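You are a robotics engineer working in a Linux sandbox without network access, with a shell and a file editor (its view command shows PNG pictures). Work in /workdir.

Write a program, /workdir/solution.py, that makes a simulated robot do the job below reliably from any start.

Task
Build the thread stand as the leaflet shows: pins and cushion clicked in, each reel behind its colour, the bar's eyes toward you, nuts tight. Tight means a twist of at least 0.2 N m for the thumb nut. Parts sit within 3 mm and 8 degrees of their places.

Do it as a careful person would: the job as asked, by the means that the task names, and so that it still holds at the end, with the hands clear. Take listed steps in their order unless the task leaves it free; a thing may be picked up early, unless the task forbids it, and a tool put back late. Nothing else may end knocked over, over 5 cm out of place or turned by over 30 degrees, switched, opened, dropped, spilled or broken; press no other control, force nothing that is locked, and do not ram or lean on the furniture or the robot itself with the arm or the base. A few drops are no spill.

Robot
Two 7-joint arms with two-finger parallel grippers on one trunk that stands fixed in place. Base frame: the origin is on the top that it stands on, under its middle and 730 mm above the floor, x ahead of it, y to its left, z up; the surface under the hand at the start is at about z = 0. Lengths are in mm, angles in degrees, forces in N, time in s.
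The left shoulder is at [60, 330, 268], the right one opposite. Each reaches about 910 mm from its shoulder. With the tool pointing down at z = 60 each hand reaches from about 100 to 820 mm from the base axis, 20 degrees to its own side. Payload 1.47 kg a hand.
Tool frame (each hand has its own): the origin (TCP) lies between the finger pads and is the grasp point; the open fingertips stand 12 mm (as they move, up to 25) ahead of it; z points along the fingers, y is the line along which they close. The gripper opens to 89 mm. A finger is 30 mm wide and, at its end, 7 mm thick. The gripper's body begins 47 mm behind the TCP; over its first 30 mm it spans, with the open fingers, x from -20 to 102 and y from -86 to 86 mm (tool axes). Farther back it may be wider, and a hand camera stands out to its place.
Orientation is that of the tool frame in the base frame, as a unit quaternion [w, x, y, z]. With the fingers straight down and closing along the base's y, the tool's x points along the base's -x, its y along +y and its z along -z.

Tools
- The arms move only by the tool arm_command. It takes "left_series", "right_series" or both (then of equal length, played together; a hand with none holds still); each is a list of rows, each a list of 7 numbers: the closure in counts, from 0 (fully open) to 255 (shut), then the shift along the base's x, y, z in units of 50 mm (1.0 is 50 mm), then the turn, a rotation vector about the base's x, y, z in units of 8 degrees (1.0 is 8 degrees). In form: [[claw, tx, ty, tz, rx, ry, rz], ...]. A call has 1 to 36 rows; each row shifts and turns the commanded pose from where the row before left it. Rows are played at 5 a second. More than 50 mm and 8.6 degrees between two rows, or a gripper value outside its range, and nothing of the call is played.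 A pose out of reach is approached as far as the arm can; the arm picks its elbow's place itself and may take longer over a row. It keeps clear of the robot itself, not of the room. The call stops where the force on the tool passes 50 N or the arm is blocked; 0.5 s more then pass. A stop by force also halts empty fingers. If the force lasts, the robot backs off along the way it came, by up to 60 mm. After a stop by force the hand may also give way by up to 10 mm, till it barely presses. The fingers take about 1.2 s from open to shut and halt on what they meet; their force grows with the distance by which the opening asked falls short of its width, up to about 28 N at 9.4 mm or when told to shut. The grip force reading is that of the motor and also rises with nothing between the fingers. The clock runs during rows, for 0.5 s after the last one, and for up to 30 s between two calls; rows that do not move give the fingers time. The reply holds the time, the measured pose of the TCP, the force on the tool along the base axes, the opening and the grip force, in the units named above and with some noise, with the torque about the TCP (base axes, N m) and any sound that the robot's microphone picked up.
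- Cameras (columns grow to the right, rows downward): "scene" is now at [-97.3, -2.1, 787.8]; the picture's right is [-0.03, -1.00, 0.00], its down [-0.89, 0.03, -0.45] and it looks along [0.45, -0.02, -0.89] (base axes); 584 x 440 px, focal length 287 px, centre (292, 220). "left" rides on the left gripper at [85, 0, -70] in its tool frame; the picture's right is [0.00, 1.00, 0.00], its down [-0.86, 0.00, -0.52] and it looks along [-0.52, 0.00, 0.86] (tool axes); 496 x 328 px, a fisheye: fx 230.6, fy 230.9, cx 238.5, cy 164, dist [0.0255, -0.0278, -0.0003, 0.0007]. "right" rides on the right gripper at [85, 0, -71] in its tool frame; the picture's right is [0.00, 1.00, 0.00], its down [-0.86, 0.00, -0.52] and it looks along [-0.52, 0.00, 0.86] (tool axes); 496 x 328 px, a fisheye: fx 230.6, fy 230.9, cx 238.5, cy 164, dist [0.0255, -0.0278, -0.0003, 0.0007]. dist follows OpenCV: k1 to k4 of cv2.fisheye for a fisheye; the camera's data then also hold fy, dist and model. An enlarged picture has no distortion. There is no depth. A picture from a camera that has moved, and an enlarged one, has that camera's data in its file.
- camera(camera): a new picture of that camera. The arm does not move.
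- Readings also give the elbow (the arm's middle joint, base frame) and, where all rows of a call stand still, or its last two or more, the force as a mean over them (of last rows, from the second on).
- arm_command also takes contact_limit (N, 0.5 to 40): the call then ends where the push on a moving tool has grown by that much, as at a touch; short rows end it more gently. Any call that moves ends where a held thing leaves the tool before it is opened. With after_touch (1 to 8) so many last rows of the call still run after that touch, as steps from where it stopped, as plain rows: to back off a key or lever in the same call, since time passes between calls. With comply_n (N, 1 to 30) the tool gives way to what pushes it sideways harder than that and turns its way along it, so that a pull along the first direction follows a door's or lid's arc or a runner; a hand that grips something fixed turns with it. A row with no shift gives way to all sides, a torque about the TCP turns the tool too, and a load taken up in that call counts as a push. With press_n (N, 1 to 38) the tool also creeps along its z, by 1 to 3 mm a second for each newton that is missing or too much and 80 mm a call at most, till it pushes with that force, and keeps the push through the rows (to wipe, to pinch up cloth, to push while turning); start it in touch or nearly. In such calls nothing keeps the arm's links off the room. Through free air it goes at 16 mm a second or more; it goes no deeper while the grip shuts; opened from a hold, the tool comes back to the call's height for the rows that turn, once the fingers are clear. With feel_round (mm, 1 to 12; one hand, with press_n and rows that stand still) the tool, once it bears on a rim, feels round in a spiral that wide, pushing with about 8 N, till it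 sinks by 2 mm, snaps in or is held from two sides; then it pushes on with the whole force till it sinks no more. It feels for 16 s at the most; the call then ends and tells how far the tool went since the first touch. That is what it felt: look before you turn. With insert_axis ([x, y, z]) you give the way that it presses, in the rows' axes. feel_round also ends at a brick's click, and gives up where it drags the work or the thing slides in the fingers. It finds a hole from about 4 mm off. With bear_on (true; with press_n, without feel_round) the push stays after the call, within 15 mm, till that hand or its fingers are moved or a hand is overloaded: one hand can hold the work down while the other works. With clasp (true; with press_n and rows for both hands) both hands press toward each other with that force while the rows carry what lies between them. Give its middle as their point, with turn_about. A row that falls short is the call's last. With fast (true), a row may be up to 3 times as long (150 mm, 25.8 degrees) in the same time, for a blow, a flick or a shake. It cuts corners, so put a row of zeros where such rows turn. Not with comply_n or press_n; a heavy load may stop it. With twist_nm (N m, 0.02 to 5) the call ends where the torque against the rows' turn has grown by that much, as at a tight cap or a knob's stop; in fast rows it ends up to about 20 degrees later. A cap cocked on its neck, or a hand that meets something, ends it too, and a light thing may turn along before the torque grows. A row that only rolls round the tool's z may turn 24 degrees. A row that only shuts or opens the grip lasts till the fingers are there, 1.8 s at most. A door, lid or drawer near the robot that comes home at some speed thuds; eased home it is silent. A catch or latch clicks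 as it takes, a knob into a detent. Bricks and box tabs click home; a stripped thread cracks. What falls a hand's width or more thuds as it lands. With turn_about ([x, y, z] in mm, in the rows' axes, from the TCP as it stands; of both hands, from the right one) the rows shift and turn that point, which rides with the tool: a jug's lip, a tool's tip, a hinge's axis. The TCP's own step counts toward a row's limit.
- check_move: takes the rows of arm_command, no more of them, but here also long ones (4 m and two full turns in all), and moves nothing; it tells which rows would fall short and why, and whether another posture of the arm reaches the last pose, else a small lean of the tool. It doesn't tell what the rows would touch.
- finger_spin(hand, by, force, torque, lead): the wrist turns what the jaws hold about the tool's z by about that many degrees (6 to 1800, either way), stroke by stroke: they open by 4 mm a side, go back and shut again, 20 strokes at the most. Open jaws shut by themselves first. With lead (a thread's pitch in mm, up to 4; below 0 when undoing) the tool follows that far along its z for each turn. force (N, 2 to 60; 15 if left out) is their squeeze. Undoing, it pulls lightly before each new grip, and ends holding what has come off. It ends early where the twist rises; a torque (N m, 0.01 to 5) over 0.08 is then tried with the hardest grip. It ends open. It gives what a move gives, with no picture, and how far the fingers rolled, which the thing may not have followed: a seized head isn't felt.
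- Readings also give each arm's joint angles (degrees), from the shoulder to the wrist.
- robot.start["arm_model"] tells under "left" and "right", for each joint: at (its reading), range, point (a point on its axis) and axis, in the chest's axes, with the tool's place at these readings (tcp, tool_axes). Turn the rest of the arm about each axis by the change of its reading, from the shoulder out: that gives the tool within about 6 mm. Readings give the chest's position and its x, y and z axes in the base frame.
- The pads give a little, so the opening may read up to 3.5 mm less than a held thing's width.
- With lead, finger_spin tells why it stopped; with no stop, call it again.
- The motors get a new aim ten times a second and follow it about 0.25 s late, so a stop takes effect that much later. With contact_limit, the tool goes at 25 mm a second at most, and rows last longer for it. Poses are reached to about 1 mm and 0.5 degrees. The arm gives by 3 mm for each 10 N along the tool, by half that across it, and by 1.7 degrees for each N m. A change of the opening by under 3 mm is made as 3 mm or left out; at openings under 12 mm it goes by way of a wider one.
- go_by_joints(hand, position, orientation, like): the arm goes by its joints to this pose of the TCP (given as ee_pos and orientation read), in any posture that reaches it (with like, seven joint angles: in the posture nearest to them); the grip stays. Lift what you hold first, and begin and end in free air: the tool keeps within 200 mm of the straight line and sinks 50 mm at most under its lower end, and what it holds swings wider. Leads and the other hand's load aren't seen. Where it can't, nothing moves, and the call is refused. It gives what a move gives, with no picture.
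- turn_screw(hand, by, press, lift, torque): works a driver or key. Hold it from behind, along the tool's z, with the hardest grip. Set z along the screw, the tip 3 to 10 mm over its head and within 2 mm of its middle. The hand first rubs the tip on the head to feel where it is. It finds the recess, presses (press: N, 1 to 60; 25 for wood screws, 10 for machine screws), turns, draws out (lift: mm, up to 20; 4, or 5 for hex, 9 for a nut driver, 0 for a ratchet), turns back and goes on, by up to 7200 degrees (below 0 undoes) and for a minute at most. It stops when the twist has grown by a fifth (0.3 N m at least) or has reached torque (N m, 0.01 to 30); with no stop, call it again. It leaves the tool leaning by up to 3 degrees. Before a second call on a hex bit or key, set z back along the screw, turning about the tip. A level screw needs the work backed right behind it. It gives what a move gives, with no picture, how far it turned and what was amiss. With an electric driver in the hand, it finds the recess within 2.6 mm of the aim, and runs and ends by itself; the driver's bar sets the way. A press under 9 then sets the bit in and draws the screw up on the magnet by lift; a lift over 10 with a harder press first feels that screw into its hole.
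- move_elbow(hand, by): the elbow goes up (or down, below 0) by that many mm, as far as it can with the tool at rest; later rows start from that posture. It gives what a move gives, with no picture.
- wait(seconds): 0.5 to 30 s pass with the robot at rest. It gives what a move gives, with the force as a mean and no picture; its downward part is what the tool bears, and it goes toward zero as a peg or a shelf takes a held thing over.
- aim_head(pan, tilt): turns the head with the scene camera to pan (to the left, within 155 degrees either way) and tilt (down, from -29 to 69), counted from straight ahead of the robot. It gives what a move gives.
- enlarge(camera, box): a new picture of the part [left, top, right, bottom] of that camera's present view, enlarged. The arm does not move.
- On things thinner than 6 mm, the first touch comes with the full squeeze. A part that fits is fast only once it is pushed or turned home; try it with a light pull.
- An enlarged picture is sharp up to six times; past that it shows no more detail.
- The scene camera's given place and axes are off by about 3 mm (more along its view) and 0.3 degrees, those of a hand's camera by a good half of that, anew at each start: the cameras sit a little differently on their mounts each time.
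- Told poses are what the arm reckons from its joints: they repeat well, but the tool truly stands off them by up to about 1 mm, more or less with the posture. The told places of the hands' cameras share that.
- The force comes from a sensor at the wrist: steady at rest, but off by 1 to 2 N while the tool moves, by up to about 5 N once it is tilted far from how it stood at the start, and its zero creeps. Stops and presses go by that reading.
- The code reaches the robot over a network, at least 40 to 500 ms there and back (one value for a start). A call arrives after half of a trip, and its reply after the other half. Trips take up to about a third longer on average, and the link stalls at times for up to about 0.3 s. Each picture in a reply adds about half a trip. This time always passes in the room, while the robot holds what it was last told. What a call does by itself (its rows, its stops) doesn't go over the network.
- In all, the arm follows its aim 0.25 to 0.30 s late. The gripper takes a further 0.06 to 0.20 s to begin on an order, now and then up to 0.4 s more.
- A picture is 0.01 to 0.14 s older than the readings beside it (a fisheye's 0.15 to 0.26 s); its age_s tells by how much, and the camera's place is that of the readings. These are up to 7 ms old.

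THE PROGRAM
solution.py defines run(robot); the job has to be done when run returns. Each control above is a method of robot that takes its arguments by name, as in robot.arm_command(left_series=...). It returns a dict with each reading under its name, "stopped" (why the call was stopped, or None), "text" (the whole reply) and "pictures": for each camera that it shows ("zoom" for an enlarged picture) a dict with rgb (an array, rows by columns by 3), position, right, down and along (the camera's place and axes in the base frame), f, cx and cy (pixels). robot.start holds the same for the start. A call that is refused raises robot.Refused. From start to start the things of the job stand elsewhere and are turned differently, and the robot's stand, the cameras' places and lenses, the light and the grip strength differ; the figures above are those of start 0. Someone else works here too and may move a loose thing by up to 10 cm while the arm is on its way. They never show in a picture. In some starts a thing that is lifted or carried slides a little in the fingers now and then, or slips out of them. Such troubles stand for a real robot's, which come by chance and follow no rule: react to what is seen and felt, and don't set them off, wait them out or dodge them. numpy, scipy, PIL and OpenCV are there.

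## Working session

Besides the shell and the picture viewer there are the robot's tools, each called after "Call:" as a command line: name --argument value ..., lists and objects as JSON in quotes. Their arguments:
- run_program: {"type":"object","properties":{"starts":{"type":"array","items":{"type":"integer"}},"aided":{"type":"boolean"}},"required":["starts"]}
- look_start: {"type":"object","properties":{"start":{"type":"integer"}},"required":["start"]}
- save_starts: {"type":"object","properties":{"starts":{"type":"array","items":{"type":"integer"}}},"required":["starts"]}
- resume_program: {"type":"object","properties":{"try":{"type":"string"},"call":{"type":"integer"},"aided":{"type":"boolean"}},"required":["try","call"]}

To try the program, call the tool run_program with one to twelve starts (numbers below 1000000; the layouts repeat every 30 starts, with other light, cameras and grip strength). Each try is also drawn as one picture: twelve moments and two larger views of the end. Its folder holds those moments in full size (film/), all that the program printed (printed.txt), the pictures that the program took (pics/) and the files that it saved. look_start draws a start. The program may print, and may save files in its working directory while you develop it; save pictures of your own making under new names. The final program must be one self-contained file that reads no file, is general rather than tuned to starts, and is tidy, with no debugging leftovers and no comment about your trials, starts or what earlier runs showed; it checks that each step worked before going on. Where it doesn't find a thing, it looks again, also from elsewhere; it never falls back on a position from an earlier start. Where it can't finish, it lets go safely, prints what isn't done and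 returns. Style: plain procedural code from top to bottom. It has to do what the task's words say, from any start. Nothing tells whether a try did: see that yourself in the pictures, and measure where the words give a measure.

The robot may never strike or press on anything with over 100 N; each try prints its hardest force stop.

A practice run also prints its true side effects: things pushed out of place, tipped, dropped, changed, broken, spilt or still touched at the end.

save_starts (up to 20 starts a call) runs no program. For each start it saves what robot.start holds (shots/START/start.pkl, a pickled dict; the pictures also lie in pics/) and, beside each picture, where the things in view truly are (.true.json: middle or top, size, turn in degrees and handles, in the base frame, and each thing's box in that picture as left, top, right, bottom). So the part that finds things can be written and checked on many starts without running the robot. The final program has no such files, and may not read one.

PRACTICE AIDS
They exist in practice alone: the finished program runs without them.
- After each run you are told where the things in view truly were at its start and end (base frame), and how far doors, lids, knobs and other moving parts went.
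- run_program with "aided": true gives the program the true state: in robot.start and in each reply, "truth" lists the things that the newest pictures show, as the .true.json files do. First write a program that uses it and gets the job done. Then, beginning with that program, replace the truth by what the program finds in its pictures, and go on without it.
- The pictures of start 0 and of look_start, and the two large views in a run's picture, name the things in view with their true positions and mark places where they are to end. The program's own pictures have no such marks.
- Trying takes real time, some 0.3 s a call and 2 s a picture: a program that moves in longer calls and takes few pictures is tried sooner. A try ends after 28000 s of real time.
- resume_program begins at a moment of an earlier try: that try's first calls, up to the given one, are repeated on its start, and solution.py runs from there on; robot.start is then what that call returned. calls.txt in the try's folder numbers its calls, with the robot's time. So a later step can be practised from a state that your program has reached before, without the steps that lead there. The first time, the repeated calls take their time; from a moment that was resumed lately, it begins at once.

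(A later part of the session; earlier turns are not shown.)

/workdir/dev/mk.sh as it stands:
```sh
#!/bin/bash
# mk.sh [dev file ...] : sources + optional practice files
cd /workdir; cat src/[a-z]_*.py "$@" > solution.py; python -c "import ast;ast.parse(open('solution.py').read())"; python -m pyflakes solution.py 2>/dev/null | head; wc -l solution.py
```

```bash
cd /workdir; cat src/d_see.py
```

```text
# ---------------------------------------------------------------- seeing

def note_cameras():
    """Keep each camera's lens and where it sits: the scene camera in the room, the others on their tools."""
    for name, raw in state['reading']['pictures'].items():
        place, rot = tool_pose(name) if name in SIDE else (np.zeros(3), LEVEL)
        axes = np.array([raw['right'], raw['down'], raw['along']]).T
        state['cameras'][name] = {'eye': (raw['position'] - place) @ rot, 'axes': rot.T @ axes, 'error': np.zeros(6),
                                  'f': raw['f'], 'centre': np.array([raw['cx'], raw['cy']]),
                                  'size': np.array(raw['rgb'].shape[1::-1])}


def corrected(pic, error):
    """The picture with its camera shifted and turned in its own axes."""
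    return dict(pic, eye=pic['eye'] + pic['axes'] @ error[:3], axes=pic['axes'] @ spin(error[3:]))


def look(name, points, margin):
    """An enlarged picture that holds these points and the margin round them, as far as the camera sees them."""
    camera = state['cameras'][name]
    place, rot = tool_pose(name) if name in SIDE else (np.zeros(3), LEVEL)
    seen = ((np.atleast_2d(points) - place) @ rot - camera['eye']) @ camera['axes']
    seen = (seen[:, None] + margin * np.array([[1, 0, 0], [-1, 0, 0], [0, 1, 0], [0, -1, 0]])).reshape(-1, 3)
    off = np.hypot(seen[:, 0], seen[:, 1]) + 1e-9
    scale = np.arctan2(off, seen[:, 2]) / off if name in SIDE else 1 / seen[:, 2]
    pixels = camera['centre'] + camera['f'] * seen[:, :2] * scale[:, None]
    low, high = np.clip(pixels.min(0), 0, camera['size'] - 30), np.clip(pixels.max(0), 30, camera['size'])
    raw = call('enlarge', camera=name, box=[int(v) for v in (*low, *high)])['pictures']['zoom']
    pic = {'rgb': raw['rgb'].astype(np.float32), 'eye': place + rot @ camera['eye'], 'axes': rot @ camera['axes'],
           'f': raw['f'], 'centre': np.array([raw['cx'], raw['cy']], float), 'fields': {},
           'fingers': (place, rot, finger_gap(name)) if name in SIDE else None}
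    return corrected(pic, camera['error'])


def project(pic, points):
    seen = (points - pic['eye']) @ pic['axes']
    return pic['centre'] + pic['f'] * seen[..., :2] / np.maximum(seen[..., 2:], 1.0)


def in_view(pic, pixels):
    return ((pixels > 3) & (pixels < np.array(pic['rgb'].shape[1::-1]) - 3)).all(-1)


def past_fingers(pic, points):
    """Which of these points the fingers of the camera's own hand neither hide nor touch."""
    seen = np.ones(len(points), bool)
    if pic['fingers']:
        tcp, axes, gap = pic['fingers']
        eye, ends = (pic['eye'] - tcp) @ axes, (points - tcp) @ axes
        for x in (15, 5, -5, -15):
            share = np.minimum((eye[0] - x) / np.maximum(eye[0] - ends[:, 0], 1e-3), 1)
            across, y, z = (eye + share[:, None] * (ends - eye)).T
            out = np.abs(y) - gap / 2
            seen &= ((across > 15.5) | (z > TIP) | (out < np.interp(z, [-30, -19, -18], [10, 3, -0.5]))
                     | (out > np.interp(z, [-40, -16, 6, 7], [45, 13, 13, 7])))
    return seen


def open_outline(pic, kind, place, rot):
    """A thing's outline as far as it shows past the fingers."""
    points, tangents = outline(kind, place, rot, pic['eye'])
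    seen = past_fingers(pic, points)
    return (points[seen], tangents[seen]) if seen.sum() > 5 else (points, tangents)


def level_grid(low, high, step, height=0.0):
    xs, ys = (np.arange(start, end, step) for start, end in zip(low, high))
    return np.stack(np.meshgrid(xs, ys, [height]), -1)[:, :, 0]


def blank(mask, pic, points, width):
    """Clear a picture's mask where a thing with these points shows, and round it."""
    hull = cv2.convexHull(project(pic, points).astype(np.int32))
    cv2.fillConvexPoly(mask, hull, 0)
    cv2.polylines(mask, [hull], True, 0, width)


def sample(image, pixels):
    """The image's values at these pixels, zero outside it."""
    grid = (pixels.astype(np.float32) - 0.5).reshape(-1, pixels.shape[-2], 2)
    return cv2.remap(image, grid, None, cv2.INTER_LINEAR).reshape(pixels.shape[:-1] + image.shape[2:])


def gradients(pic, blur):
    """The colour structure tensor: xx, yy and xy."""
    smooth = cv2.GaussianBlur(np.log(pic['rgb'] + 15), (0, 0), blur)
    gx, gy = cv2.Sobel(smooth, -1, 1, 0), cv2.Sobel(smooth, -1, 0, 1)
    return (gx * gx).sum(2), (gy * gy).sum(2), (gx * gy).sum(2)


def edge_response(pic, blur, pixels, normals):
    """How clearly the picture shows edges with these normals at these pixels: 1 at best, below 0 across them."""
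    if blur not in pic['fields']:
        xx, yy, xy = gradients(pic, blur)
        noise = 3 * np.percentile(xx + yy, 35) + (0.06 / blur) ** 2
        around = 0.35 * (xx + yy) + 0.65 * cv2.GaussianBlur(xx + yy, (0, 0), 2.0 * blur) + noise
        pic['fields'][blur] = (np.dstack([xx - yy, 2 * xy]) / (1.6 * around[..., None])).astype(np.float32)
    field, (nx, ny) = sample(pic['fields'][blur], pixels), normals.T
    return field[..., 0] * (nx * nx - ny * ny) + field[..., 1] * 2 * nx * ny


def edge_pixels(pic, points, tangents):
    """The pixels of edge points, and the normals of the edges there."""
    pixels = project(pic, points)
    along = project(pic, points + 0.1 * tangents) - pixels
    return pixels, along[:, ::-1] * [1, -1] / (np.linalg.norm(along, axis=1, keepdims=True) + 1e-9)


def edge_matches(pic, kind, place, rot, reach):
    """The thing's edge points in its own frame; for each, the best edge within reach, its normal and a weight."""
    points, tangents = open_outline(pic, kind, place, rot)
    pixels, normals = edge_pixels(pic, points, tangents)
    steps = np.arange(-reach, reach + 0.1, 0.25)[:, None]
    response = np.maximum(edge_response(pic, 1.0, pixels + steps[..., None] * normals, normals), 1e-3)
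    best = (response * (1 - 0.5 * (steps / reach) ** 2)).argmax(0)
    mass = (np.abs(steps - steps[best, 0]) <= 1.25) * response ** 2
    weight = 2 * np.clip(response[best, np.arange(len(best))] - 0.15, 0, 0.5) * in_view(pic, pixels)
    shift = (mass * steps).sum(0) / mass.sum(0)
    return (points - place) @ rot, pixels + shift[:, None] * normals, normals, weight


def edge_misfit(pic, place, rot, matches):
    points, pixels, normals, weight = matches
    return weight * ((project(pic, place + points @ rot.T) - pixels) * normals).sum(1)


def all_round(found, normals):
    """The mean response along an outline, lowered where its edges of one direction show less than the rest."""
    weights = (normals @ np.array([[1, 0.707, 0, -0.707], [0, 0.707, 1, 0.707]])) ** 6 + 0.02
    return 0.4 * found.mean(-1) + 0.6 * (found @ weights / weights.sum(0)).min(-1)


def likeness(pic, kind, place, rot):
    """The share of a thing's outline that the picture shows; much of it may be hidden only if it is large or held."""
    pixels, normals = edge_pixels(pic, *open_outline(pic, kind, place, rot))
    shown = in_view(pic, pixels)
    if not shown.any():
        return 0.0
    found = np.clip(edge_response(pic, 1.0, pixels, normals) / 0.8, -0.3, 1)[shown]
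    partly = pic.get('holding') or 'wire' in SHAPES[kind]
    needed = min(150, (0.33 if partly else 0.8) * len(outline(kind, place, rot, pic['eye'])[0]))
    return float((found.mean() if partly else all_round(found, normals[shown])) * min(1, len(found) / needed))


def fit(pic, kind, place, rot, slack, frame=LEVEL, reaches=(4, 3, 2, 2)):
    """Pull a thing's pose onto the edges; slack is how far it may be off along and about the axes of frame."""
    def moved(change):
        return place + frame @ (change * slack)[:3], spin(frame @ (change * slack)[3:]) @ rot

    def misfit(change):
        off = edge_misfit(pic, *moved(change), matches)
        return np.concatenate([off / (1 + (off / (0.15 * reach)) ** 2) ** 0.25, change])

    change = np.zeros(6)
    for reach in reaches:
        matches = edge_matches(pic, kind, *moved(change), reach)
        change = least_squares(misfit, change, max_nfev=10).x
    place, rot = moved(change)
    return {'kind': kind, 'place': place, 'rot': rot, 'score': likeness(pic, kind, place, rot)}


def best_of(fits):
    return max(fits, key=lambda thing: thing['score'], default={'score': 0})


def scan(pic, kind, rot, places, step):
    """The rough likeness of a thing at each of some places that lie close together, a step apart."""
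    middle = places.mean(0)
    points, tangents = open_outline(pic, kind, middle, rot)
    thinned = slice(None, None, max(1, len(points) // (200 if 'wire' in SHAPES[kind] else 70)))
    points, tangents = points[thinned], tangents[thinned]
    blur = max(1.0, round(0.5 * step * pic['f'] / np.linalg.norm(middle - pic['eye'])))
    normals = edge_pixels(pic, points, tangents)[1]
    found = np.clip(edge_response(pic, blur, project(pic, places[:, None] + (points - middle)), normals), -0.3, 0.8)
    return found.mean(1) if pic.get('holding') or 'wire' in SHAPES[kind] else all_round(found, normals)


def search(pic, kind, poses, low, high, step, count):
    """The likeliest poses of a thing, one for each spot, in a patch of the table; poses are (height, rotation)."""
    grid = level_grid(low, high, step)
    busy = (notable(pic, grid + poses[0][0] * UP) > 0.1) | (kind == 'base')
    scores, which = np.zeros(busy.shape, np.float32), np.zeros(busy.shape, int)
    tiles = np.where(busy, ((grid - [*low, 0]) // 90) @ [1, 100, 0], -1)
    for tile in np.unique(tiles[busy]):
        cells = tiles == tile
        found = np.array([scan(pic, kind, rot, grid[cells] + height * UP, step) for height, rot in poses])
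        scores[cells], which[cells] = found.max(0), found.argmax(0)
    peaks = np.argwhere((scores >= cv2.dilate(scores, np.ones((7, 7)))) & (scores > 0.1))
    peaks = sorted(map(tuple, peaks), key=lambda cell: -scores[cell])[:count]
    return [(grid[cell] + poses[which[cell]][0] * UP, poses[which[cell]][1]) for cell in peaks]


def search_by_marks(pic, kind, height, mark, row, apart):
    """The likeliest level poses of a thing that has a row of round marks, from pairs of them so many apart."""
    spots = [place for place, _ in search(pic, mark, [(height + row[0][2], LEVEL)], *TABLE, 1.5, 30)]
    poses = []
    for a in spots:
        for b in spots:
            if abs(np.linalg.norm(b - a) - (row[apart][0] - row[0][0])) < 6:
                rot = spin(heading(b - a) * UP)
                poses += [((a + b - rot @ pair) / 2, rot) for pair in row[:-apart] + row[apart:]]
    return sorted(poses, key=lambda pose: -scan(pic, kind, pose[1], pose[0][None], 3)[0])[:6]


def notable(pic, points):
    """Near 1 within 12 mm of an edge, else near 0."""
    xx, yy, _ = gradients(pic, 1.0)
    marked = xx + yy > 12 * np.percentile(xx + yy, 35)
    width = int(24 * pic['f'] / np.linalg.norm(points.reshape(-1, 3).mean(0) - pic['eye'])) | 1
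    return sample(cv2.dilate(marked.astype(np.float32), np.ones((width, width))), project(pic, points))


def change_from(earlier, pic):
    """A picture of what has changed since an earlier one of the same view."""
    ratio = (pic['rgb'] + 15) / (earlier['rgb'] + 15)
    return dict(pic, rgb=115 * ratio / np.median(ratio, axis=(0, 1)) - 15, fields={}, now=pic, earlier=earlier)


def changed_patches(change, known):
    """The middle of each part-sized patch in a picture of changes, outside the outlines of these things."""
    marked = (np.abs(np.log((change['rgb'] + 15) / 115)).max(2) > 0.25).astype(np.uint8)
    for thing in known:
        blank(marked, change, surface(thing['kind'], thing['place'], thing['rot']), 9)
    marked = cv2.dilate(cv2.erode(marked, np.ones((3, 3))), np.ones((7, 7)))
    boxes, middles = cv2.connectedComponentsWithStats(marked)[2:]
    slopes = (middles + 0.5 - change['centre']) / change['f']
    rays = np.column_stack([slopes, np.ones(len(slopes))]) @ change['axes'].T
    depths = (14 - change['eye'][2]) / rays[:, 2]
    areas = boxes[:, cv2.CC_STAT_AREA] * (depths / change['f']) ** 2
    return (change['eye'] + depths[:, None] * rays)[(areas > 120) & (areas < 5000)]


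def rims_round(pic, place, known):
    """Points on the long straight edges round a place, outside the outlines of these things: the rims of trays."""
    xx, yy, _ = gradients(pic, 1.0)
    edges = (xx + yy > 0.3).astype(np.uint8)
    for thing in known:
        blank(edges, pic, surface(thing['kind'], thing['place'], thing['rot']), 12)
    grid = level_grid(place[:2] - 50, place[:2] + 50, 0.5, RIM)
    open_view = past_fingers(pic, grid.reshape(-1, 3)).reshape(grid.shape[:2]).astype(np.uint8)
    edges = sample(edges, project(pic, grid)) & cv2.erode(open_view, np.ones((11, 11)))
    found = cv2.HoughLinesP(edges, 1, np.pi / 180, 50, minLineLength=50, maxLineGap=80)
    ends = [] if found is None else found.reshape(-1, 4)
    return np.vstack([np.zeros((0, 3))] + [line(grid[b, a], grid[d, c], 3)[:, :3] for a, b, c, d in ends])


def streak(pic, middles, axes, along, inside, outside):
    """For many poses of a rod and some places along it: how much it differs in colour from both sides, 0 to 1."""
    across = np.cross(axes, middles - pic['eye'])
    sideways = project(pic, middles + across / np.linalg.norm(across, axis=1, keepdims=True)) - project(pic, middles)
    centres = project(pic, middles[:, None] + np.outer(along, np.ones(3)) * axes[:, None])
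    pixels = centres[:, :, None] + np.array([-outside, outside, *inside])[:, None] * sideways[:, None, None]
    colours = np.log(sample(pic['rgb'], pixels.reshape(len(middles), -1, 2)) + 15).reshape(*pixels.shape[:3], 3)
    left, right, within = np.split(colours, [1, 2], axis=2)
    contrast = np.min([np.abs(within - ground).max(3) for ground in (left, right, (left + right) / 2)], 0).mean(2)
    return np.where(in_view(pic, pixels).all(2), contrast ** 2 / (contrast ** 2 + 0.04), 0.4)


def pin_likeness(pic, middles, axes):
    """A lying pin mirrors the room and has no clear outline: it shows as a streak with a collar near one end."""
    shaft = streak(pic, middles, axes, [-35, -31, *range(-17, 36, 6), 35, -44, -40, 40, 44], (-1.7, 0, 1.7), 4.5)
    collar = streak(pic, middles, axes, [-24.5, 24.5], (-4.6, 4.6), 7.5)
    return shaft[:, :-4].mean(1) - 0.4 * shaft[:, -4:].mean(1) + 0.12 * (collar[:, 0] - collar[:, 1])


def tint(pic, points):
    """The colour at these points whatever the brightness: red against green, and yellow against blue."""
    red, green, blue = np.log(np.median(sample(pic['rgb'], project(pic, points)), axis=0) + 15)
    return np.array([red - green, (red + green) / 2 - blue])


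def bareness(pic, place):
    """Near 1 where a small thing is ringed by one even colour, and lower amid clutter."""
    circle = ring(21 * pic['f'] / np.linalg.norm(place - pic['eye']), (*project(pic, place), 0), 3)[:, :2]
    colours = np.log(sample(cv2.GaussianBlur(pic['rgb'], (0, 0), 1.5), circle) + 15)
    change = colours - np.median(colours, axis=0)
    return float(np.mean(np.exp(-(change.mean(1) / 0.25) ** 2 - (change.std(1) / 0.046) ** 2)))


def skin_tint(pic, thing):
    shape = SHAPES[thing['kind']]
    points = ring(shape['skin'][0], (0, 0, shape['skin'][1]))[:, :3]
    if 'profile' in shape:
        seen = unhidden(shape, points, (pic['eye'] - thing['place']) @ thing['rot'])
        points = points[seen] if seen.any() else points
    return tint(pic.get('now', pic), thing['place'] + points @ thing['rot'].T)
```

```bash
cd /workdir; cat src/e_base.py src/f_find.py
```

```text
# ---------------------------------------------------------------- the base

def table_pictures():
    """The table in three enlargements of the scene camera, with the hands aside."""
    park(*SIDE)
    return [look('scene', [(x, y + dy, 0) for x in (110, 580) for dy in (-220, 220)], 0) for y in (340, 0, -340)]


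def find_base(pics):
    """Find the base anywhere on the table by its row of dots. True if it was found."""
    best = best_of(fit(pic, 'base', place, rot, [3, 3, 0.3, 0, 0, 3])
                   for pic in pics for place, rot in search_by_marks(pic, 'base', 0, 'dot', DOTS, 2))
    if best['score'] > 0.35:
        state['base'] = best['place'], best['rot']
    return best['score'] > 0.35


def base_in(pic, slack):
    """The best fit of the base in a picture, about where it was last seen."""
    place, rot = state['base']
    guesses = [(place, rot)] + search(pic, 'base', [(0, rot)], place[:2] - 18, place[:2] + 18, 1.5, 2)
    return best_of(fit(pic, 'base', *guess, slack, reaches=(8, 5, 3, 2)) for guess in guesses)


def free_room(pics):
    """A grid on the table, and how far each of its points is from the edges that things other than the base make."""
    grid = level_grid((0, -500), (600, 500), 2.0)
    taken = np.zeros(grid.shape[:2], bool)
    for pic in pics:
        xx, yy, _ = gradients(pic, 1.0)
        edges = (xx + yy > 0.5).astype(np.uint8)
        blank(edges, pic, on_base(np.vstack([CORNERS, CORNERS * [1, 1, 0]])), 30)
        for foot in on_base(POST_FEET):
            cv2.line(edges, *project(pic, foot + [[0, 0, 0], [0, 0, 115]]).astype(int).tolist(), 0, 30)
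        taken |= sample(edges, project(pic, grid)) > 0
    taken[grid[..., 0] < 160] = False
    return grid, 2 * cv2.distanceTransform((~taken).astype(np.uint8), cv2.DIST_L2, 5)


def turning_spot(pics):
    """A spot near the robot where the base has room to turn, and far enough from both shoulders for the arms."""
    grid, room = free_room(pics)
    cramped = np.maximum(FOLDED + 125 - np.hypot(grid[..., 0] - 60, 330 - np.abs(grid[..., 1])), 0)
    merit = np.minimum(room, 170) - 0.1 * np.linalg.norm(grid - [240, 0, 0], axis=2) - 0.7 * cramped
    merit[(grid[..., 0] < 240) | (np.linalg.norm(grid - state['base'][0], axis=2) > 160)] = -1000
    return grid[np.unravel_index(merit.argmax(), merit.shape)]


def slide_base(spot, angle):
    """Take the base by its posts with both hands, slide it to the spot and turn it there.

    The fingers close across the base, and the farther hand leans back to keep its forearm off the wall cabinet.
    """
    place, rot = state['base']
    halfway = spin(angle / 2 * UP)
    posts = dict(zip(SIDE, sorted((POST_FEET + 76 * UP) @ rot.T, key=lambda post: -(halfway @ post)[1])))
    near, far = sorted(SIDE, key=lambda hand: (halfway @ posts[hand])[0])
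    yaw = heading(posts[near] - posts[far])
    set_gap(45, *SIDE)
    if (all(travel(hand, place + posts[hand] + 75 * UP, yaw, 15.0 * (hand == far)) for hand in (near, far))
            and play({hand: rows_to(hand, place + posts[hand]) for hand in SIDE}, contact_limit=6)):
        set_gap(0, *SIDE)
        if all(9 < finger_gap(hand) < 16 for hand in SIDE):
            count = int(np.linalg.norm(spot - place) / 8) + 1
            series = {hand: rows_to(hand, spot + posts[hand], count=count) for hand in SIDE}
            for share in np.linspace(0, angle, int(abs(angle) / 4) + 2)[1:]:
                for hand in SIDE:
                    series[hand] += rows_to(hand, spot + spin(share * UP) @ posts[hand], yaw + share, count=1)
            play(series)
        set_gap(45, *SIDE)
    play({hand: rows_to(hand, [*aims[hand]['place'][:2], TRAVEL]) for hand in SIDE})
    park(far, near)


def face_base():
    """Turn the base on the table till its dots face the robot, a quarter turn at a time. True if they do."""
    for _ in range(7):
        pics = table_pictures()
        if not find_base(pics):
            continue
        angle = wrap(-heading(state['base'][1][:, 1]))
        if abs(angle) < 6:
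            return True
        slide_base(turning_spot(pics), angle if abs(angle) < 100 else angle - np.sign(angle) * 90)
    return False


def learn_mount(name, pics, leeway, base_leeway):
    """Fit how a camera sits on its mount, together with the base's pose, to its pictures. True if they agree."""
    place, rot = state['base']
    views = [(pic, base_in(pic, [5, 5, 3, 0.5, 0.5, 1])) for pic in pics]
    views = [(pic, edge_matches(pic, 'base', found['place'], found['rot'], 2))
             for pic, found in views if found['score'] > 0.45]

    def base_pose(values):
        return np.array([*(place[:2] + values[6:8]), 0]), spin(values[8] * UP) @ rot

    def misfit(values):
        return np.concatenate([edge_misfit(corrected(pic, values[:6]), *base_pose(values), matches)
                               for pic, matches in views] + [values / [*leeway, *base_leeway]])

    values = least_squares(misfit, least_squares(misfit, np.zeros(9)).x, loss='soft_l1').x
    if len(views) < 0.7 * len(pics) or np.abs(misfit(values)).mean() > 1 or np.abs(values[:6] / leeway).max() > 5:
        return False
    state['cameras'][name]['error'] = state['cameras'][name]['error'] + values[:6]
    state['base'] = base_pose(values)
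    return True


def centre_on_fingers(hand):
    """Shift a hand's camera sideways so that the shut fingers show where they are."""
    set_gap(0, hand)
    place, rot = tool_pose(hand)
    pic = dict(look(hand, place + 5 * rot[:, 2], 35), fingers=None)
    found = best_of(fit(pic, 'fingers', place + y * rot[:, 1], rot, [0, 2, 0, 0, 0, 0], rot, (6, 3, 2))
                    for y in range(-2, 3))
    if found['score'] > 0.4:
        state['cameras'][hand]['error'][0] -= (found['place'] - place) @ rot[:, 1]


def calibrate(name):
    """Calibrate a camera on the base: a hand's with the hand turned several ways, the scene camera after those."""
    if name == 'scene':
        return learn_mount(name, [look(name, on_base(CORNERS), 60)], [3, 3, 6, 0.3, 0.3, 0.3], [0.1, 0.1, 0.05])
    pics = []
    for x, y, z, yaw in VIEWPOINTS:
        if travel(name, on_base((-SIDE[name] * x, y, z)), SIDE[name] * yaw + heading(state['base'][1][:, 1]), 0, 185):
            pics.append(look(name, on_base(np.vstack([DOTS[1:5], HOLES[1:5]])), 25))
    park(name)
    if len(pics) < 4 or not learn_mount(name, pics, [2, 2, 2, 0.2, 0.2, 0.2], [30, 30, 5]):
        return False
    centre_on_fingers(name)
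    return True


def prepare_base():
    """Step 1: the base stands with its dots toward the robot, and the cameras agree on where it is."""
    waiting = ['left', 'right', 'scene']
    for _ in range(4):
        if not face_base():
            return False
        while waiting and calibrate(waiting[0]):
            waiting.pop(0)
        if not waiting:
            pic = look('scene', on_base(DOTS), 15)
            for seat, dot in zip([seat for seat in seats if seat['kind'] == 'reel'], DOTS):
                seat['tint'] = tint(pic, on_base(ring(3, dot)[:, :3]))
            return True
    return False


# ---------------------------------------------------------------- finding the parts

def upright(thing):
    return thing['rot'][2, 2] > 0.97


def fallen_poses(kind, floor, step):
    """The heights and rotations of a part that rests on this floor, at tilts a step apart; a reel's ends are alike."""
    poses = []
    for tilt in range(0, 91 if kind == 'reel' else 181, step):
        depth = -surface(kind, np.zeros(3), spin([0, tilt, 0]))[:, 2].min()
        yaws = np.linspace(0, 360, int(2.2 * PARTS[kind]['half'] * np.sin(np.radians(tilt))) + 1, endpoint=False)
        poses += [(floor + depth, spin(yaw * UP) @ spin([0, tilt, 0])) for yaw in yaws]
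    return poses


def seen_in(pic, thing):
    sight = pic['eye'] - thing['place']
    return dict(thing, tint=skin_tint(pic, thing), sight=sight / np.linalg.norm(sight))


def fit_resting(pic, kind, place, rot, doubt, reaches=(8, 5, 3, 2)):
    """Fit a part that rests on something; doubt is how much its height and, unless it stands, its tilt may be off."""
    free = kind == 'bar' or abs(rot[2, 2]) < 0.999
    slack = [3, 3, doubt, doubt * free, doubt * free, 5 * free]
    return seen_in(pic, fit(pic, kind, place, rot, slack, reaches=reaches))


def fit_near(pic, thing):
    """The best fit of a part in a close picture, about as last seen; the bar and a fallen part also end for end."""
    kind, place = thing['kind'], thing['place']
    turns = (-2, 0, 2) if kind == 'bar' else (0,) if upright(thing) else (-14, -7, 0, 7, 14)
    poses = [(place[2], spin(turn * UP) @ thing['rot']) for turn in turns]
    guesses = search(pic, kind, poses, place[:2] - 20, place[:2] + 20, 1, 3) + [(place, thing['rot'])]
    if len(turns) > 1:
        guesses += [(place, spin(180 * UP) @ rot) for place, rot in guesses]
    return best_of(fit_resting(pic, kind, *guess, 3) for guess in guesses)


def fit_lying_pin(views, place, spread):
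    """The pose of a lying pin that suits all these pictures, from guesses strewn ever closer round the best ones."""
    random, poses = np.random.default_rng(0), np.array([[*place, 0, 0]])
    for scale in ([*spread, 360, 16], *np.outer([1, 0.7, 0.5, 0.3, 0.2, 0.1], [3, 3, spread[2] / 3, 4, 6])):
        poses = np.repeat(poses, 15000 if len(poses) == 1 else 60, axis=0)
        poses = poses + scale * random.normal(size=poses.shape)
        poses[random.random(len(poses)) < 0.1, 3] += 180
        rots = Rotation.from_euler('ZY', poses[:, 3:] + [0, 90], degrees=True).as_matrix()
        sunk = np.maximum(3 + PARTS['pin']['half'] * np.abs(rots[:, 2, 2]) - poses[:, 2], 0)
        scores = np.array([pin_likeness(pic, poses[:, :3], rots[:, :, 2]) for pic in views])
        best = np.argsort(0.015 * sunk - scores.mean(0))[:60]
        poses = poses[best]
    pin = {'kind': 'pin', 'place': poses[0, :3], 'rot': rots[best[0]], 'score': scores[-1, best[0]]}
    return seen_in(views[-1], pin)


def fit_any_way(pic, thing):
    """The best fit of a part in a close picture; unless it plainly stands as it seemed to, it may rest in any way."""
    kind, place = thing['kind'], thing['place']
    if kind == 'pin' and not upright(thing):
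        views = thing['views']
        views.append(pic)
        return fit_lying_pin(views[:1] + views[1:][-2:], place, [6, 6, 9 * (len(views) > 1)])
    found = fit_near(pic, thing)
    if kind in ('pin', 'bar') or found['score'] > (0.6 if upright(thing) and not thing['doubtful'] else 0.8):
        return found
    others = [fit_resting(pic, kind, *guess, 3) for floor in (0, 6, 13, 19)
              for guess in search(pic, kind, fallen_poses(kind, floor, 15), place[:2] - 22, place[:2] + 22, 1.5, 3)]
    return best_of([found] + [other for other in others if other['score'] > 0.45])


def open_seats(kind):
    return [seat for seat in seats if seat['kind'] == kind and not seat['done']]


def seated():
    return [{'kind': seat['kind'], 'place': on_base(seat['at']), 'rot': state['base'][1]}
            for seat in seats if seat['done']]


def unlike(thing, seat):
    return np.linalg.norm(thing['tint'] - seat['tint'])


def coloured(find):
    """Whether a find has the colour of its kind; a reel seen end-on does not show it."""
    kind, (red, yellow) = find['kind'], find['tint']
    if kind == 'reel':
        side_on = abs(find['sight'] @ find['rot'][:, 2]) < 0.965
        return side_on and any(unlike(find, seat) < 0.65 for seat in open_seats(kind))
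    if kind == 'cushion':
        return (red > 0.45 and yellow < 0.65) or not upright(find)
    if kind == 'nut':
        return yellow > 0.65
    return kind == 'bar' or (-0.25 < red < 0.45 and yellow < 0.55)


def loose(find):
    """Whether a find is neither in a seat nor, if it is small, a fixture of the base."""
    taken = [(seat['at'], 19 if seat['kind'] in ('reel', 'cushion') else 11)
             for seat in seats if seat['done'] or seat['tried']]
    if find['kind'] in ('pin', 'thimble', 'nut'):
        taken += [(PEG_FOOT + 7 * UP, 11)] + [(foot + z * UP, 11) for foot in POST_FEET for z in range(5, 111, 15)]
    return all(np.linalg.norm(np.cross(on_base(at) - find['place'], find['sight'])) > room for at, room in taken)


def distinct(find, thing):
    """Whether two finds are not of one part; a pin may lie close by a standing one."""
    if find['kind'] == thing['kind'] == 'pin' and not upright(find):
        return np.linalg.norm(find['place'] - thing['place']) > 30
    return np.linalg.norm((find['place'] - thing['place'])[:2]) > 18


def merit_of(pic, find):
    """A find's likeness, lowered where a close look found nothing and by what showed of it before the change.

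    A fallen part and the thimble, which mirrors the table, show only faintly: they count more near the other parts.
    """
    kind, place, rot = find['kind'], find['place'], find['rot']
    missed = sum(np.linalg.norm((place - spot)[:2]) < 20 for spot in state['missed'])
    merit = find['score'] - 0.2 * missed - 0.04 * (not upright(find))
    astray = min((np.linalg.norm((place - spot)[:2]) for spot in state['spots']), default=0)
    remote = np.clip(0.002 * (astray - 115), 0, 0.25)
    if 'earlier' in pic and kind == 'pin':
        before, now = (pin_likeness(pic[when], place[None], rot[None, :, 2])[0] for when in ('earlier', 'now'))
        return merit - remote - find['score'] + now - before
    if 'earlier' in pic:
        return merit - remote + 0.3 - max(0, likeness(pic['earlier'], kind, place, rot))
    if kind == 'thimble' or not upright(find):
        return merit - remote + 0.35 * (bareness(pic, place) - 0.6)
    return merit


def fits_in(pic, kind, fallen, count):
    """The likeliest fits of a kind: the bar's by its holes; in a picture of changes, one for each unexplained patch."""
    if kind == 'bar':
        guesses = [guess for height in (20, 7) for guess in search_by_marks(pic, 'bar', height, 'hole', BAR_HOLES, 1)]
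    elif 'earlier' not in pic:
        pose_sets = [[(FALLS[kind]['standing'], LEVEL)]] + [fallen_poses(kind, 2, 90)] * fallen
        guesses = [guess for poses in pose_sets for guess in search(pic, kind, poses, *TABLE, 2, count)]
    else:
        patches, poses = changed_patches(pic, state['first things'] + things + seated()), fallen_poses(kind, 6, 30)
        if kind == 'pin':
            return [fit_lying_pin([pic], middle, [12, 12, 0]) for middle in patches]
        guesses = [guess for middle in patches[:, :2]
                   for guess in search(pic, kind, poses, middle - 14, middle + 14, 2, 1)]
    return filter(coloured, (fit_resting(pic, kind, *guess, 0, (4, 3, 2)) for guess in guesses))


def find_parts(pics, kind, least, fallen=False):
    """Add the likeliest parts of a kind to the loose things, as many as are missing."""
    wanted = len(open_seats(kind)) - sum(thing['kind'] == kind for thing in things)
    finds = [dict(find, merit=merit_of(pic, find), doubtful=kind in state['touched'], views=[pic])
             for pic in pics if wanted for find in fits_in(pic, kind, fallen, wanted + 4) if loose(find)]
    for find in sorted(finds, key=lambda find: -find['merit']):
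        if wanted and find['merit'] > least and all(distinct(find, thing) for thing in things):
            things.append(find)
            wanted -= 1
            if find['score'] > 0.6 and kind != 'thimble' and upright(find):
                state['spots'].append(find['place'])


def pictures_from_behind():
    """The base and the table before it, seen by a hand from the far side: what is hidden from the head."""
    place, pics = state['base'][0], []
    if travel('left', place + TRAVEL * UP, 180):
        pics = [look('left', [(x, place[1] + y + dy, 10) for x in (90, place[0] + 70) for dy in (-110, 110)], 0)
                for y in (-170, 0, 170)]
    park('left')
    return pics


def survey(seat):
    """Look over the table from the head and both hands for the loose parts; for this seat's, also fallen or hidden."""
    wide = table_pictures()
    if not find_base(wide):
        return False
    sides = [look(hand, [(x, SIDE[hand] * y, 20) for x in (170, 490) for y in (200, 440)], 0) for hand in SIDE]
    tiles = [look('scene', [(x + dx, y + dy, 20) for dx in (-135, 135) for dy in (-130, 130)], 0)
             for x in (220, 445) for y in (390, 195, 0, -195, -390)]
    things.clear()
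    find_parts(wide + sides, 'bar', 0.4)
    for kind in ('reel', 'cushion', 'nut', 'pin', 'thimble'):
        find_parts(sides + tiles, kind, 0.6 if kind == 'thimble' else 0.5)
    if state['spots'] and not state['first tiles']:
        state['first tiles'], state['first things'] = tiles, [dict(thing) for thing in things]
        state['farthest'] = max(spot[0] for spot in state['spots'])
    kind = seat['kind']
    changes = list(map(change_from, state['first tiles'], tiles)) if kind in state['touched'] & set(FALLS) else []
    find_parts(changes, kind, 0.58)
    if kind in FALLS and part_for(seat) is None:
        things[:] = [thing for thing in things if thing['kind'] != kind or thing['score'] > 0.55]
        behind = pictures_from_behind() if changes else []
        find_parts(sides + tiles + changes + behind, kind, 0.36, fallen=True)
    return True


def part_in(seat, camera):
    """The part as a camera shows it in its seat, home or not yet, or None."""
    kind, place = seat['kind'], on_base(seat['at'])
    half = PARTS[kind]['half']
    ends = on_base(POST_FEET + 95 * UP) if kind == 'bar' else [place - half * UP, place + half * UP]
    pic = look(camera, ends, 30)
    slack = [1, 1, 2, 0, 0, 0.5 * (kind == 'bar')]
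    found = best_of(fit(pic, kind, place + z * UP, state['base'][1], slack, reaches=(8, 5, 3, 2)) for z in (0, 4, 8))
    if found['score'] > 0.4 and np.linalg.norm((found['place'] - place)[:2]) < 3:
        return dict(found, doubtful=False)
    return None


def in_the_way(thing):
    return not upright(thing) or np.linalg.norm((thing['place'] - state['base'][0])[:2]) < 150


def part_for(seat):
    """The loose part for a seat: a reel by its colour; else one seen clearly and tried least, first if in the way."""
    def rank(thing):
        tries = sum(np.linalg.norm((place - thing['place'])[:2]) < 25 for place, _ in state['balked'])
        return thing['merit'] > 0.56, -tries, in_the_way(thing), -thing['place'][0]

    parts = [thing for thing in things if thing['kind'] == seat['kind']]
    if seat['kind'] != 'reel':
        return max(parts, key=rank, default=None)
    free = open_seats('reel')
    costs = np.reshape([unlike(thing, other) ** 2 for thing in parts for other in free], (len(parts), len(free)))
    for k, n in zip(*linear_sum_assignment(costs)):
        nearest = min(unlike(parts[k], other) for other in seats if other['kind'] == 'reel')
        if free[n] is seat and unlike(parts[k], seat) < nearest + 0.17:
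            return parts[k]
    return None
```

```bash
cd /workdir; dev/mk.sh; cp solution.py clean_042.py; cat dev/wrap.py dev/trace.py dev/s.sh dev/v.sh; ls runs/041_start15 runs/039_start241 | head -60
```

```text
1613 solution.py


# ================= practice wrapper (never part of the final program)
import pickle as _pk, time as _tm, traceback as _tb
np.set_printoptions(precision=1, suppress=True, linewidth=220)
_L = open('log.txt', 'w'); _D = {'n': 0, 'pics': 0, 'truth': None}
def _log(*a): print(*a, file=_L, flush=True)
def _truth(name): return [(np.array(t['centre'], float), t.get('yaw'), t.get('tilt', 0)) for t in (_D['truth'] or []) if t['name'] == name]
_call0 = call
def call(control, **a):
    import inspect
    who = '<'.join(f.function for f in inspect.stack(0)[1:5] if f.function not in ('play', 'move', 'run', '_run0', 'look', '<module>', '_look0', '<genexpr>', 'swing', 'fill') and not f.function.startswith('_'))
    try: r = _call0(control, **a)
    except Exception as e:
        _log('REFUSED', control, who, e); raise
    _D['n'] += 1
    if r.get('truth') is not None: _D['truth'] = r['truth']['things'] if isinstance(r['truth'], dict) else r['truth']
    if control == 'enlarge' and 'table_pictures' in who and _D['truth']:
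        if _D.get('at') != r.get('time_s', state['reading']['time_s']) and _D['n'] - _D.get('nn', 0) > 1: _D['all'] = {}
        _D['nn'] = _D['n']
        for t in _D['truth']:
            L = _D['all'].setdefault(t['name'], [])
            if all(np.linalg.norm(c - t['centre']) > 5 for c, _, _ in L): L.append((np.array(t['centre'], float), t.get('yaw'), t.get('tilt', 0)))
    hs = [h for h in SIDE if h + '_series' in a or a.get('hand') == h]
    ex = [l for l in r['text'].split('\n') if not l.startswith(('left_', 'right_', 'time_s', 'chest', 'head', 'left joints allow', 'right joints allow', 'stopped', 'truth', 'picture', 'hardest press', 'stops so far'))]
    s = f"{_D['n']:3d} {state['reading']['time_s']:6.1f} {control[:3]} {who}"
    if control == 'enlarge': s += f" {a['camera']} p{_D['pics']:03d}"; ex = []
    for h in hs:
        p, R = tool_pose(h); J = r[h + '_joint angles']
        s += f" | {h[0]} {p} d{p - aims[h].get('place', p)} y{wrap(heading(R[:, 1]) - 90):.1f} g{r[h + '_finger_gap']} F{np.array(r[h + '_contact_force'])} J3 {J[2]:.0f} J7 {J[6]:.0f} E{np.array(r[h + '_elbow']).round().astype(int)}"
    _log(s, (r.get('stopped') or '').split(';')[0].replace('the force on the tool changed by as much as was asked', 'touch')[:150], [e[:200] for e in ex] or '')
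    return r
_look0 = look
def look(name, points, margin):
    pic = _look0(name, points, margin); pic['id'] = _D['pics']
    _pk.dump(dict(pic, rgb=pic['rgb'].astype(np.uint8), fields={}, name=name, truth=_D['truth'], tcp={h: tool_pose(h) for h in SIDE}, gap={h: finger_gap(h) for h in SIDE}, base=state.get('base'), error=state['cameras'][name]['error']), open(f"p{_D['pics']:03d}.pkl", 'wb'))
    _D['pics'] += 1
    return pic
_run0 = run
def run(robot):
    t0 = _tm.time()
    _D['truth'] = robot.start.get('truth')
    try: _run0(robot)
    except Exception: _tb.print_exc(file=_L); _L.flush(); print('EXC', _tb.format_exc()[-120:])
    _log('real', _tm.time() - t0, 'cpu', _tm.process_time())


# ---- practice tracing
def _t(t): return f"{t['kind']} {t['place']} tilt {np.degrees(np.arccos(np.clip(t['rot'][2,2],-1,1))):.1f} yaw {heading(t['rot'][:,0] if t['rot'][2,2]>.85 else t['rot'][:,2]):.1f} sc {t['score']:.2f} m{t.get('merit',0):.2f} {'' if t.get('tint') is None else np.round(t["tint"].astype(float),2).tolist()}"
_NAME = {'pin': 'reel pin', 'reel': 'cotton reel', 'cushion': 'pin cushion', 'thimble': 'thimble', 'nut': 'thumb nut', 'bar': 'guide bar', 'base': 'thread stand base'}
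def _near(kind, p):
    T = _truth(_NAME[kind])
    return min(T, key=lambda t: np.linalg.norm(t[0] - p)) if T else None
def _wrapf(name, after):
    f = globals()[name]
    def _g(*a, **k):
        r = f(*a, **k)
        try: after(r, *a, **k)
        except Exception as e: _log('trace error', name, repr(e))
        return r
    globals()[name] = _g
_wrapf('fit_any_way', lambda r, pic, t, *a: _log('    near', _t(r), 'was', t['place'], f"{t['score']:.2f} tilt {np.degrees(np.arccos(np.clip(t['rot'][2,2],-1,1))):.0f}", 'T', _near(t['kind'], r['place'])))
_wrapf('base_in', lambda r, *a: _log('    base_in', r and _t(r), 'T', _truth(_NAME['base'])))
_wrapf('find_base', lambda r, *a: _log('    find_base', r, (state['base'] or [0])[0], 'T', _truth(_NAME['base'])))
_wrapf('centre_on_fingers', lambda r, h: _log('    fingers', h, _t(_D['last']), state['cameras'][h]['error'][0].round(2)))
_wrapf('turning_spot', lambda r, *a: _log('    spot', r))
_wrapf('measure_base', lambda r, *a: r or _log('    base_in None'))
_wrapf('learn_mount', lambda r, n, *a: _log('    mount', n, r, state['cameras'][n]['error'].round(2).tolist(), state['base'][0]))
_wrapf('survey', lambda r, seat: [_log('    S', _t(t)) for t in things] + [_log('    SEEN', seat['kind'], [(t['place'].round().tolist(), round(float(np.degrees(np.arccos(np.clip(t['rot'][2, 2], -1, 1))))), round(t['merit'], 2)) for t in [part_for(seat)] if t], 'T', [(c.tolist(), y, t) for c, y, t in _D.get('all', {}).get(_NAME[seat['kind']], []) if t > 6 or seat['kind'] not in ('pin', 'reel')])])
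def _held(r, hand, kind):
    p, R = tool_pose(hand); o, T = state['held']
    _log('    held', r, kind, 'off', o, 'tilt', f"{np.degrees(np.arctan2(T[0, 2], -T[2, 2])):.1f}", f"lean {aims[hand]['lean']:.1f} sc {_D.get('best', 0):.2f}", 'Toff', (_near(kind, p + R @ o) or [p])[0] @ R - p @ R, 'Ttilt', (_near(kind, p + R @ o) or [0, 0, None])[2]); _D['best'] = 0
_wrapf('measure_held', _held)
def _fit(r, *a, **k):
    _D['last'] = r
    if r['kind'] != 'base' and len(a) > 5: _D['best'] = max(_D.get('best', 0), r['score'])
_wrapf('fit', _fit)
_wrapf('sits', lambda r, seat, cam: _log('    sits', r, cam))
_wrapf('part_in', lambda r, seat, cam: _log('    part_in', r is not None, _t(r or _D['last']), 'd', (r or _D['last'])['place'] - on_base(seat['at']), 'T', _near(seat['kind'], on_base(seat['at']))))
_wrapf('hand_over', lambda r, *a: _log('    hand_over', r, *a, state['held'][0], f'{held_slant():.1f}'))
_wrapf('lower', lambda r, hand, seat, n: r or _log('    insert False (lower)', f"short {off_seat(hand, seat)[2]:.1f}"))
_wrapf('lift', lambda r, *a: r or _log('    pick False (lift)'))
_wrapf('insert', lambda r, hand, seat: _log('    insert', r, seat['kind'], f"short {off_seat(hand, seat)[2]:.1f} click {state['clicked']}"))
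_wrapf('take', lambda r, hand, t: _log('    pick', r, t['kind']))
def _fill(r, seat, *a):
    _log('=== fill', r, seat['kind'], seat['at'], 'call', _D['n'])
    _pk.dump(({k: v for k, v in state.items() if k not in ('robot', 'reading', 'first tiles', 'first things')} | {'first things': [dict(t, views=[]) for t in state['first things']]}, aims, [dict(t, views=[]) for t in things], [dict(s, done=s['done'] or (s is seat and r)) for s in seats], _D['n'], _D['pics']), open(f"state{_D['n']:04d}.pkl", 'wb'))
_wrapf('fill', _fill)
#!/bin/bash
# s.sh run : one-line summary of the steps
python - "$@" <<'P'
import sys,re,glob
for pat in sys.argv[1:]:
  for d in sorted(glob.glob('/workdir/runs/'+pat), key=lambda d:int(d.split('start')[1])):
    out=[]; ev=''
    for l in open(d+'/log.txt'):
        if l.startswith('=== fill'):
            w=l.split(); out.append(f"{w[3][:2]}{'' if w[2]=='True' else '!FAIL'}@{w[-1]}{'['+ev+']' if ev else ''}"); ev=''
        elif l.startswith('REFUSED'): ev+='R'
        elif l.startswith('    pick False'): ev+='p'
        elif l.startswith('    insert False'): ev+='i'
        elif l.startswith('    sits False'): ev+='s'
        elif l.startswith('    hand_over'): ev+='U' if 'True' in l else 'V'
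        elif l.startswith('    DROP'): ev+='D'
        elif l.startswith('    held False'): ev+='h'
        elif l.startswith('    base_in None'): ev+='b'
        elif l.startswith('    find_base False'): ev+='F'
        elif l.startswith('    mount') and 'False' in l: ev+='M'
        elif l.startswith('Traceback'): ev+='EXC'
        elif l[0] in ' 0123456789' and not l.startswith('    '):
            if 'thud' in l: ev+='T'
            if 'blocked' in l or 'leant' in l: ev+='X'
            if 'out of reach' in l: ev+='O'
            if 'passed' in l or 'force limit' in l: ev+='N'
            if re.search(r'go_ travel<put_back', l): ev+='u'
            if re.search(r'arm press_home', l) and not ev.endswith('H'): ev+='H'
            if re.search(r'no longer|has left|leaves|slipped', l): ev+='L'
    print(d.split('/')[-1], ' '.join(out), ev)
P
#!/bin/bash
# v.sh RUN FROMCALL TOCALL [width] : compact log by call numbers, without routine lines
f=$(ls -d /workdir/runs/$1)/log.txt
a=$(grep -nE "^ *$2 " $f | head -1 | cut -d: -f1); b=$(grep -nE "^ *$3 " $f | head -1 | cut -d: -f1); b=${b:-99999}
sed -n "$a,${b}p" $f | sed -E 's/ J3 [-0-9]+ J7 [-0-9]+ E\[[^]]*\]//g; s/array//g; s/ +/ /g; s/\[ /[/g; s/stopped in row [0-9]+ \((left|right) hand\): //g; s/<place_part//; s/<look_closely//; s/ d\[[^]]*\]//; s/ m0.00//; s/tilt 0.0 yaw 0.0 //; s/it sank and bears again, or is held from two sides/SANK/; s/the (right|left) tool went since the first touch/went/; s/^( ?[0-9]+) [0-9.]+ /\1 /; s/\.\,/,/g; s/\.\]/]/g' | grep -vE "set_gap.*\] $|rise<.*\] $|^ S |enl |go_ travel<.*\] $|settle<.*\] $|find_base|pick True|arm travel.*\] $|^ sits True" | cut -c1-${4:-170}
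runs/039_start241:
calls.txt
film
film.png
log.txt
p000.pkl
p001.pkl
p002.pkl
p003.pkl
p004.pkl
p005.pkl
p006.pkl
p007.pkl
p008.pkl
p009.pkl
p010.pkl
p011.pkl
p012.pkl
p013.pkl
p014.pkl
p015.pkl
p016.pkl
p017.pkl
p018.pkl
p019.pkl
p020.pkl
p021.pkl
p022.pkl
p023.pkl
p024.pkl
p025.pkl
p026.pkl
p027.pkl
p028.pkl
p029.pkl
p030.pkl
p031.pkl
p032.pkl
p033.pkl
p034.pkl
p035.pkl
p036.pkl
p037.pkl
p038.pkl
p039.pkl
p040.pkl
p041.pkl
p042.pkl
p043.pkl
p044.pkl
p045.pkl
p046.pkl
p047.pkl
p048.pkl
p049.pkl
p050.pkl
p051.pkl
p052.pkl
p053.pkl
p054.pkl
```

```bash
cd /workdir; for d in runs/041*; do echo $d; cut -c1-200 $d/log.txt | head -12; done; dev/v.sh 039_start245 160 175 230
```

```text
runs/041_start15
  1    1.9 arm unfold_arms | l [319.6   8.1 239.9] d[-0.3 -0.2 -0.1] y-0.1 g88.8 F[ 0.1 -0.2  0.2] J3 22 J7 -133 E[ 39 318 565]  
  2    5.9 arm unfold_arms | l [329.7 365.2 229.5] d[-0.3  0.2 -0.5] y-0.1 g88.8 F[ 0.2 -0.4  0.2] J3 -24 J7 -170 E[-93 415 509]  
  3    7.8 arm unfold_arms | r [ 488.2 -271.8  269.8] d[ 0.   0.2 -0.2] y-0.1 g88.8 F[-0.1  0.   0. ] J3 111 J7 -142 E[ 127 -498  504]  
  4   10.2 go_ unfold_arms | l [329.9 365.1 229.5] d[-0.1  0.1 -0.5] y90.0 g88.8 F[ 0.1 -0.3  0.2] J3 -7 J7 -93 E[-93 339 523]  
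  5   13.4 go_ unfold_arms | r [ 330.1 -364.7  229.8] d[-158.1  -92.7  -40.2] y-89.9 g88.8 F[-0.2 -0.2  0.1] J3 -8 J7 -92 E[ -93 -343  523]  
real 14.645948648452759 cpu 0.472649071
runs/041_start247
  1    0.9 mov unfold_arms | l [320.2  -0.4 349.1] d[-0.1 -0.1 -0.1] y-0.1 g88.8 F[-0.1  0.1  0. ] J3 122 J7 -85 E[294 390 443]  
  2    2.9 arm unfold_arms | l [319.9   0.1 239.2] d[-0.3  0.5 -0.8] y0.0 g88.8 F[0. 0. 0.] J3 114 J7 -82 E[312 416 402]  
  3    6.9 arm unfold_arms | l [330.8 365.6 229.2] d[ 0.8  0.6 -0.8] y0.0 g88.8 F[-0.1  0.   0. ] J3 134 J7 -120 E[103 624 251]  
  4    8.9 arm unfold_arms | r [ 420.1 -222.6  269.6] d[-0.3  0.5 -0.4] y-0.1 g88.8 F[ 0.  -0.1  0. ] J3 -59 J7 -119 E[ 172 -555  428]  
  5   13.4 go_ unfold_arms | l [329.6 364.8 229.8] d[-0.4 -0.2 -0.2] y90.0 g88.8 F[-0.1 -0.1  0. ] J3 -8 J7 -92 E[-93 341 523]  
  6   16.2 go_ unfold_arms | r [ 330.3 -365.2  229.8] d[ -90.1 -142.1  -40.2] y-90.1 g88.8 F[ 0.   0.2 -0.1] J3 -8 J7 -92 E[ -93 -341  523]  
real 17.868180513381958 cpu 0.406604437
runs/041_start253
  1    1.3 arm unfold_arms | l [461.1  38.4 223.1] d[0. 0. 0.] y0.0 g88.8 F[0.1 0.2 0. ] J3 14 J7 -143 E[128 288 555]  
  2    5.4 arm unfold_arms | l [330.1 365.2 230.1] d[0.1 0.2 0.1] y0.0 g88.8 F[ 0.3 -0.1  0.1] J3 -21 J7 -172 E[-93 400 513]  
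  3    7.6 arm unfold_arms | r [ 405.2 -212.   269.7] d[-0.3  0.1 -0.3] y0.0 g88.8 F[0.  0.1 0.1] J3 -57 J7 -116 E[ 175 -556  425]  
  4   10.1 go_ unfold_arms | l [330.  365.4 230.2] d[0.  0.4 0.2] y90.0 g88.8 F[-0.2  0.1  0. ] J3 -7 J7 -92 E[-93 340 523]  
  5   13.1 go_ unfold_arms | r [ 330.4 -364.8  229.5] d[ -75.1 -152.7  -40.5] y-90.2 g88.8 F[0.  0.2 0.3] J3 -8 J7 -92 E[ -93 -342  523]  
real 13.750306129455566 cpu 0.409338482
runs/041_start403
  1    1.7 arm unfold_arms | l [461.9  28.3 240.1] d[ 0.  -0.4  0.1] y-0.1 g88.8 F[0.2 0.1 0.3] J3 10 J7 -142 E[128 285 554]  
  2    5.8 arm unfold_arms | l [329.6 364.6 229.7] d[-0.4 -0.4 -0.3] y-0.1 g88.8 F[0.4 0.1 0.3] J3 -23 J7 -171 E[-94 410 510]  
  3    7.9 arm unfold_arms | r [ 343.9 -229.   269.5] d[-0.2  0.1 -0.5] y0.1 g88.8 F[ 0.1 -0.3 -0.2] J3 -41 J7 -129 E[  46 -533  485]  
  4   10.3 go_ unfold_arms | l [329.9 365.1 229.5] d[-0.1  0.1 -0.5] y90.2 g88.8 F[0. 0. 0.] J3 -7 J7 -93 E[-93 339 523]  
  5   12.7 go_ unfold_arms | r [ 330.  -365.   230.1] d[ -14.1 -135.9  -39.9] y-90.0 g88.8 F[ 0.1 -0.1 -0.2] J3 -8 J7 -92 E[ -93 -342  523]  
real 12.191088438034058 cpu 0.417007948
162 arm lay_by<set_right | r [121.9 20.4 29.1] y-101.9 g6.0 F[0. -0.1 1.1] touch 
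 near pin [117.2 3.7 3. ] tilt 90.0 yaw 78.5 sc 0.90 [0.03, 0.1] was [118.7 5.3 3. ] 0.93 tilt 90 T (([118, 4, 5]), 170.0, 93)
168 arm take | r [116.6 3.6 88. ] y-101.4 g16.8 F[0. 0. 0] 
169 arm take | r [116.8 3.9 25.1] y-101.4 g16.8 F[0. 0.2 1. ] the force on the tool passed its limit at 50 N (the readings are from after the stop) 
170 arm take | r [116.7 4. 26.1] y-101.4 g16.8 F[0.1 -0.1 -0.3] 
172 arm lift | r [117. 4.3 40.3] y-101.4 g6.0 F[0.1 -0.4 -0.4] 
```

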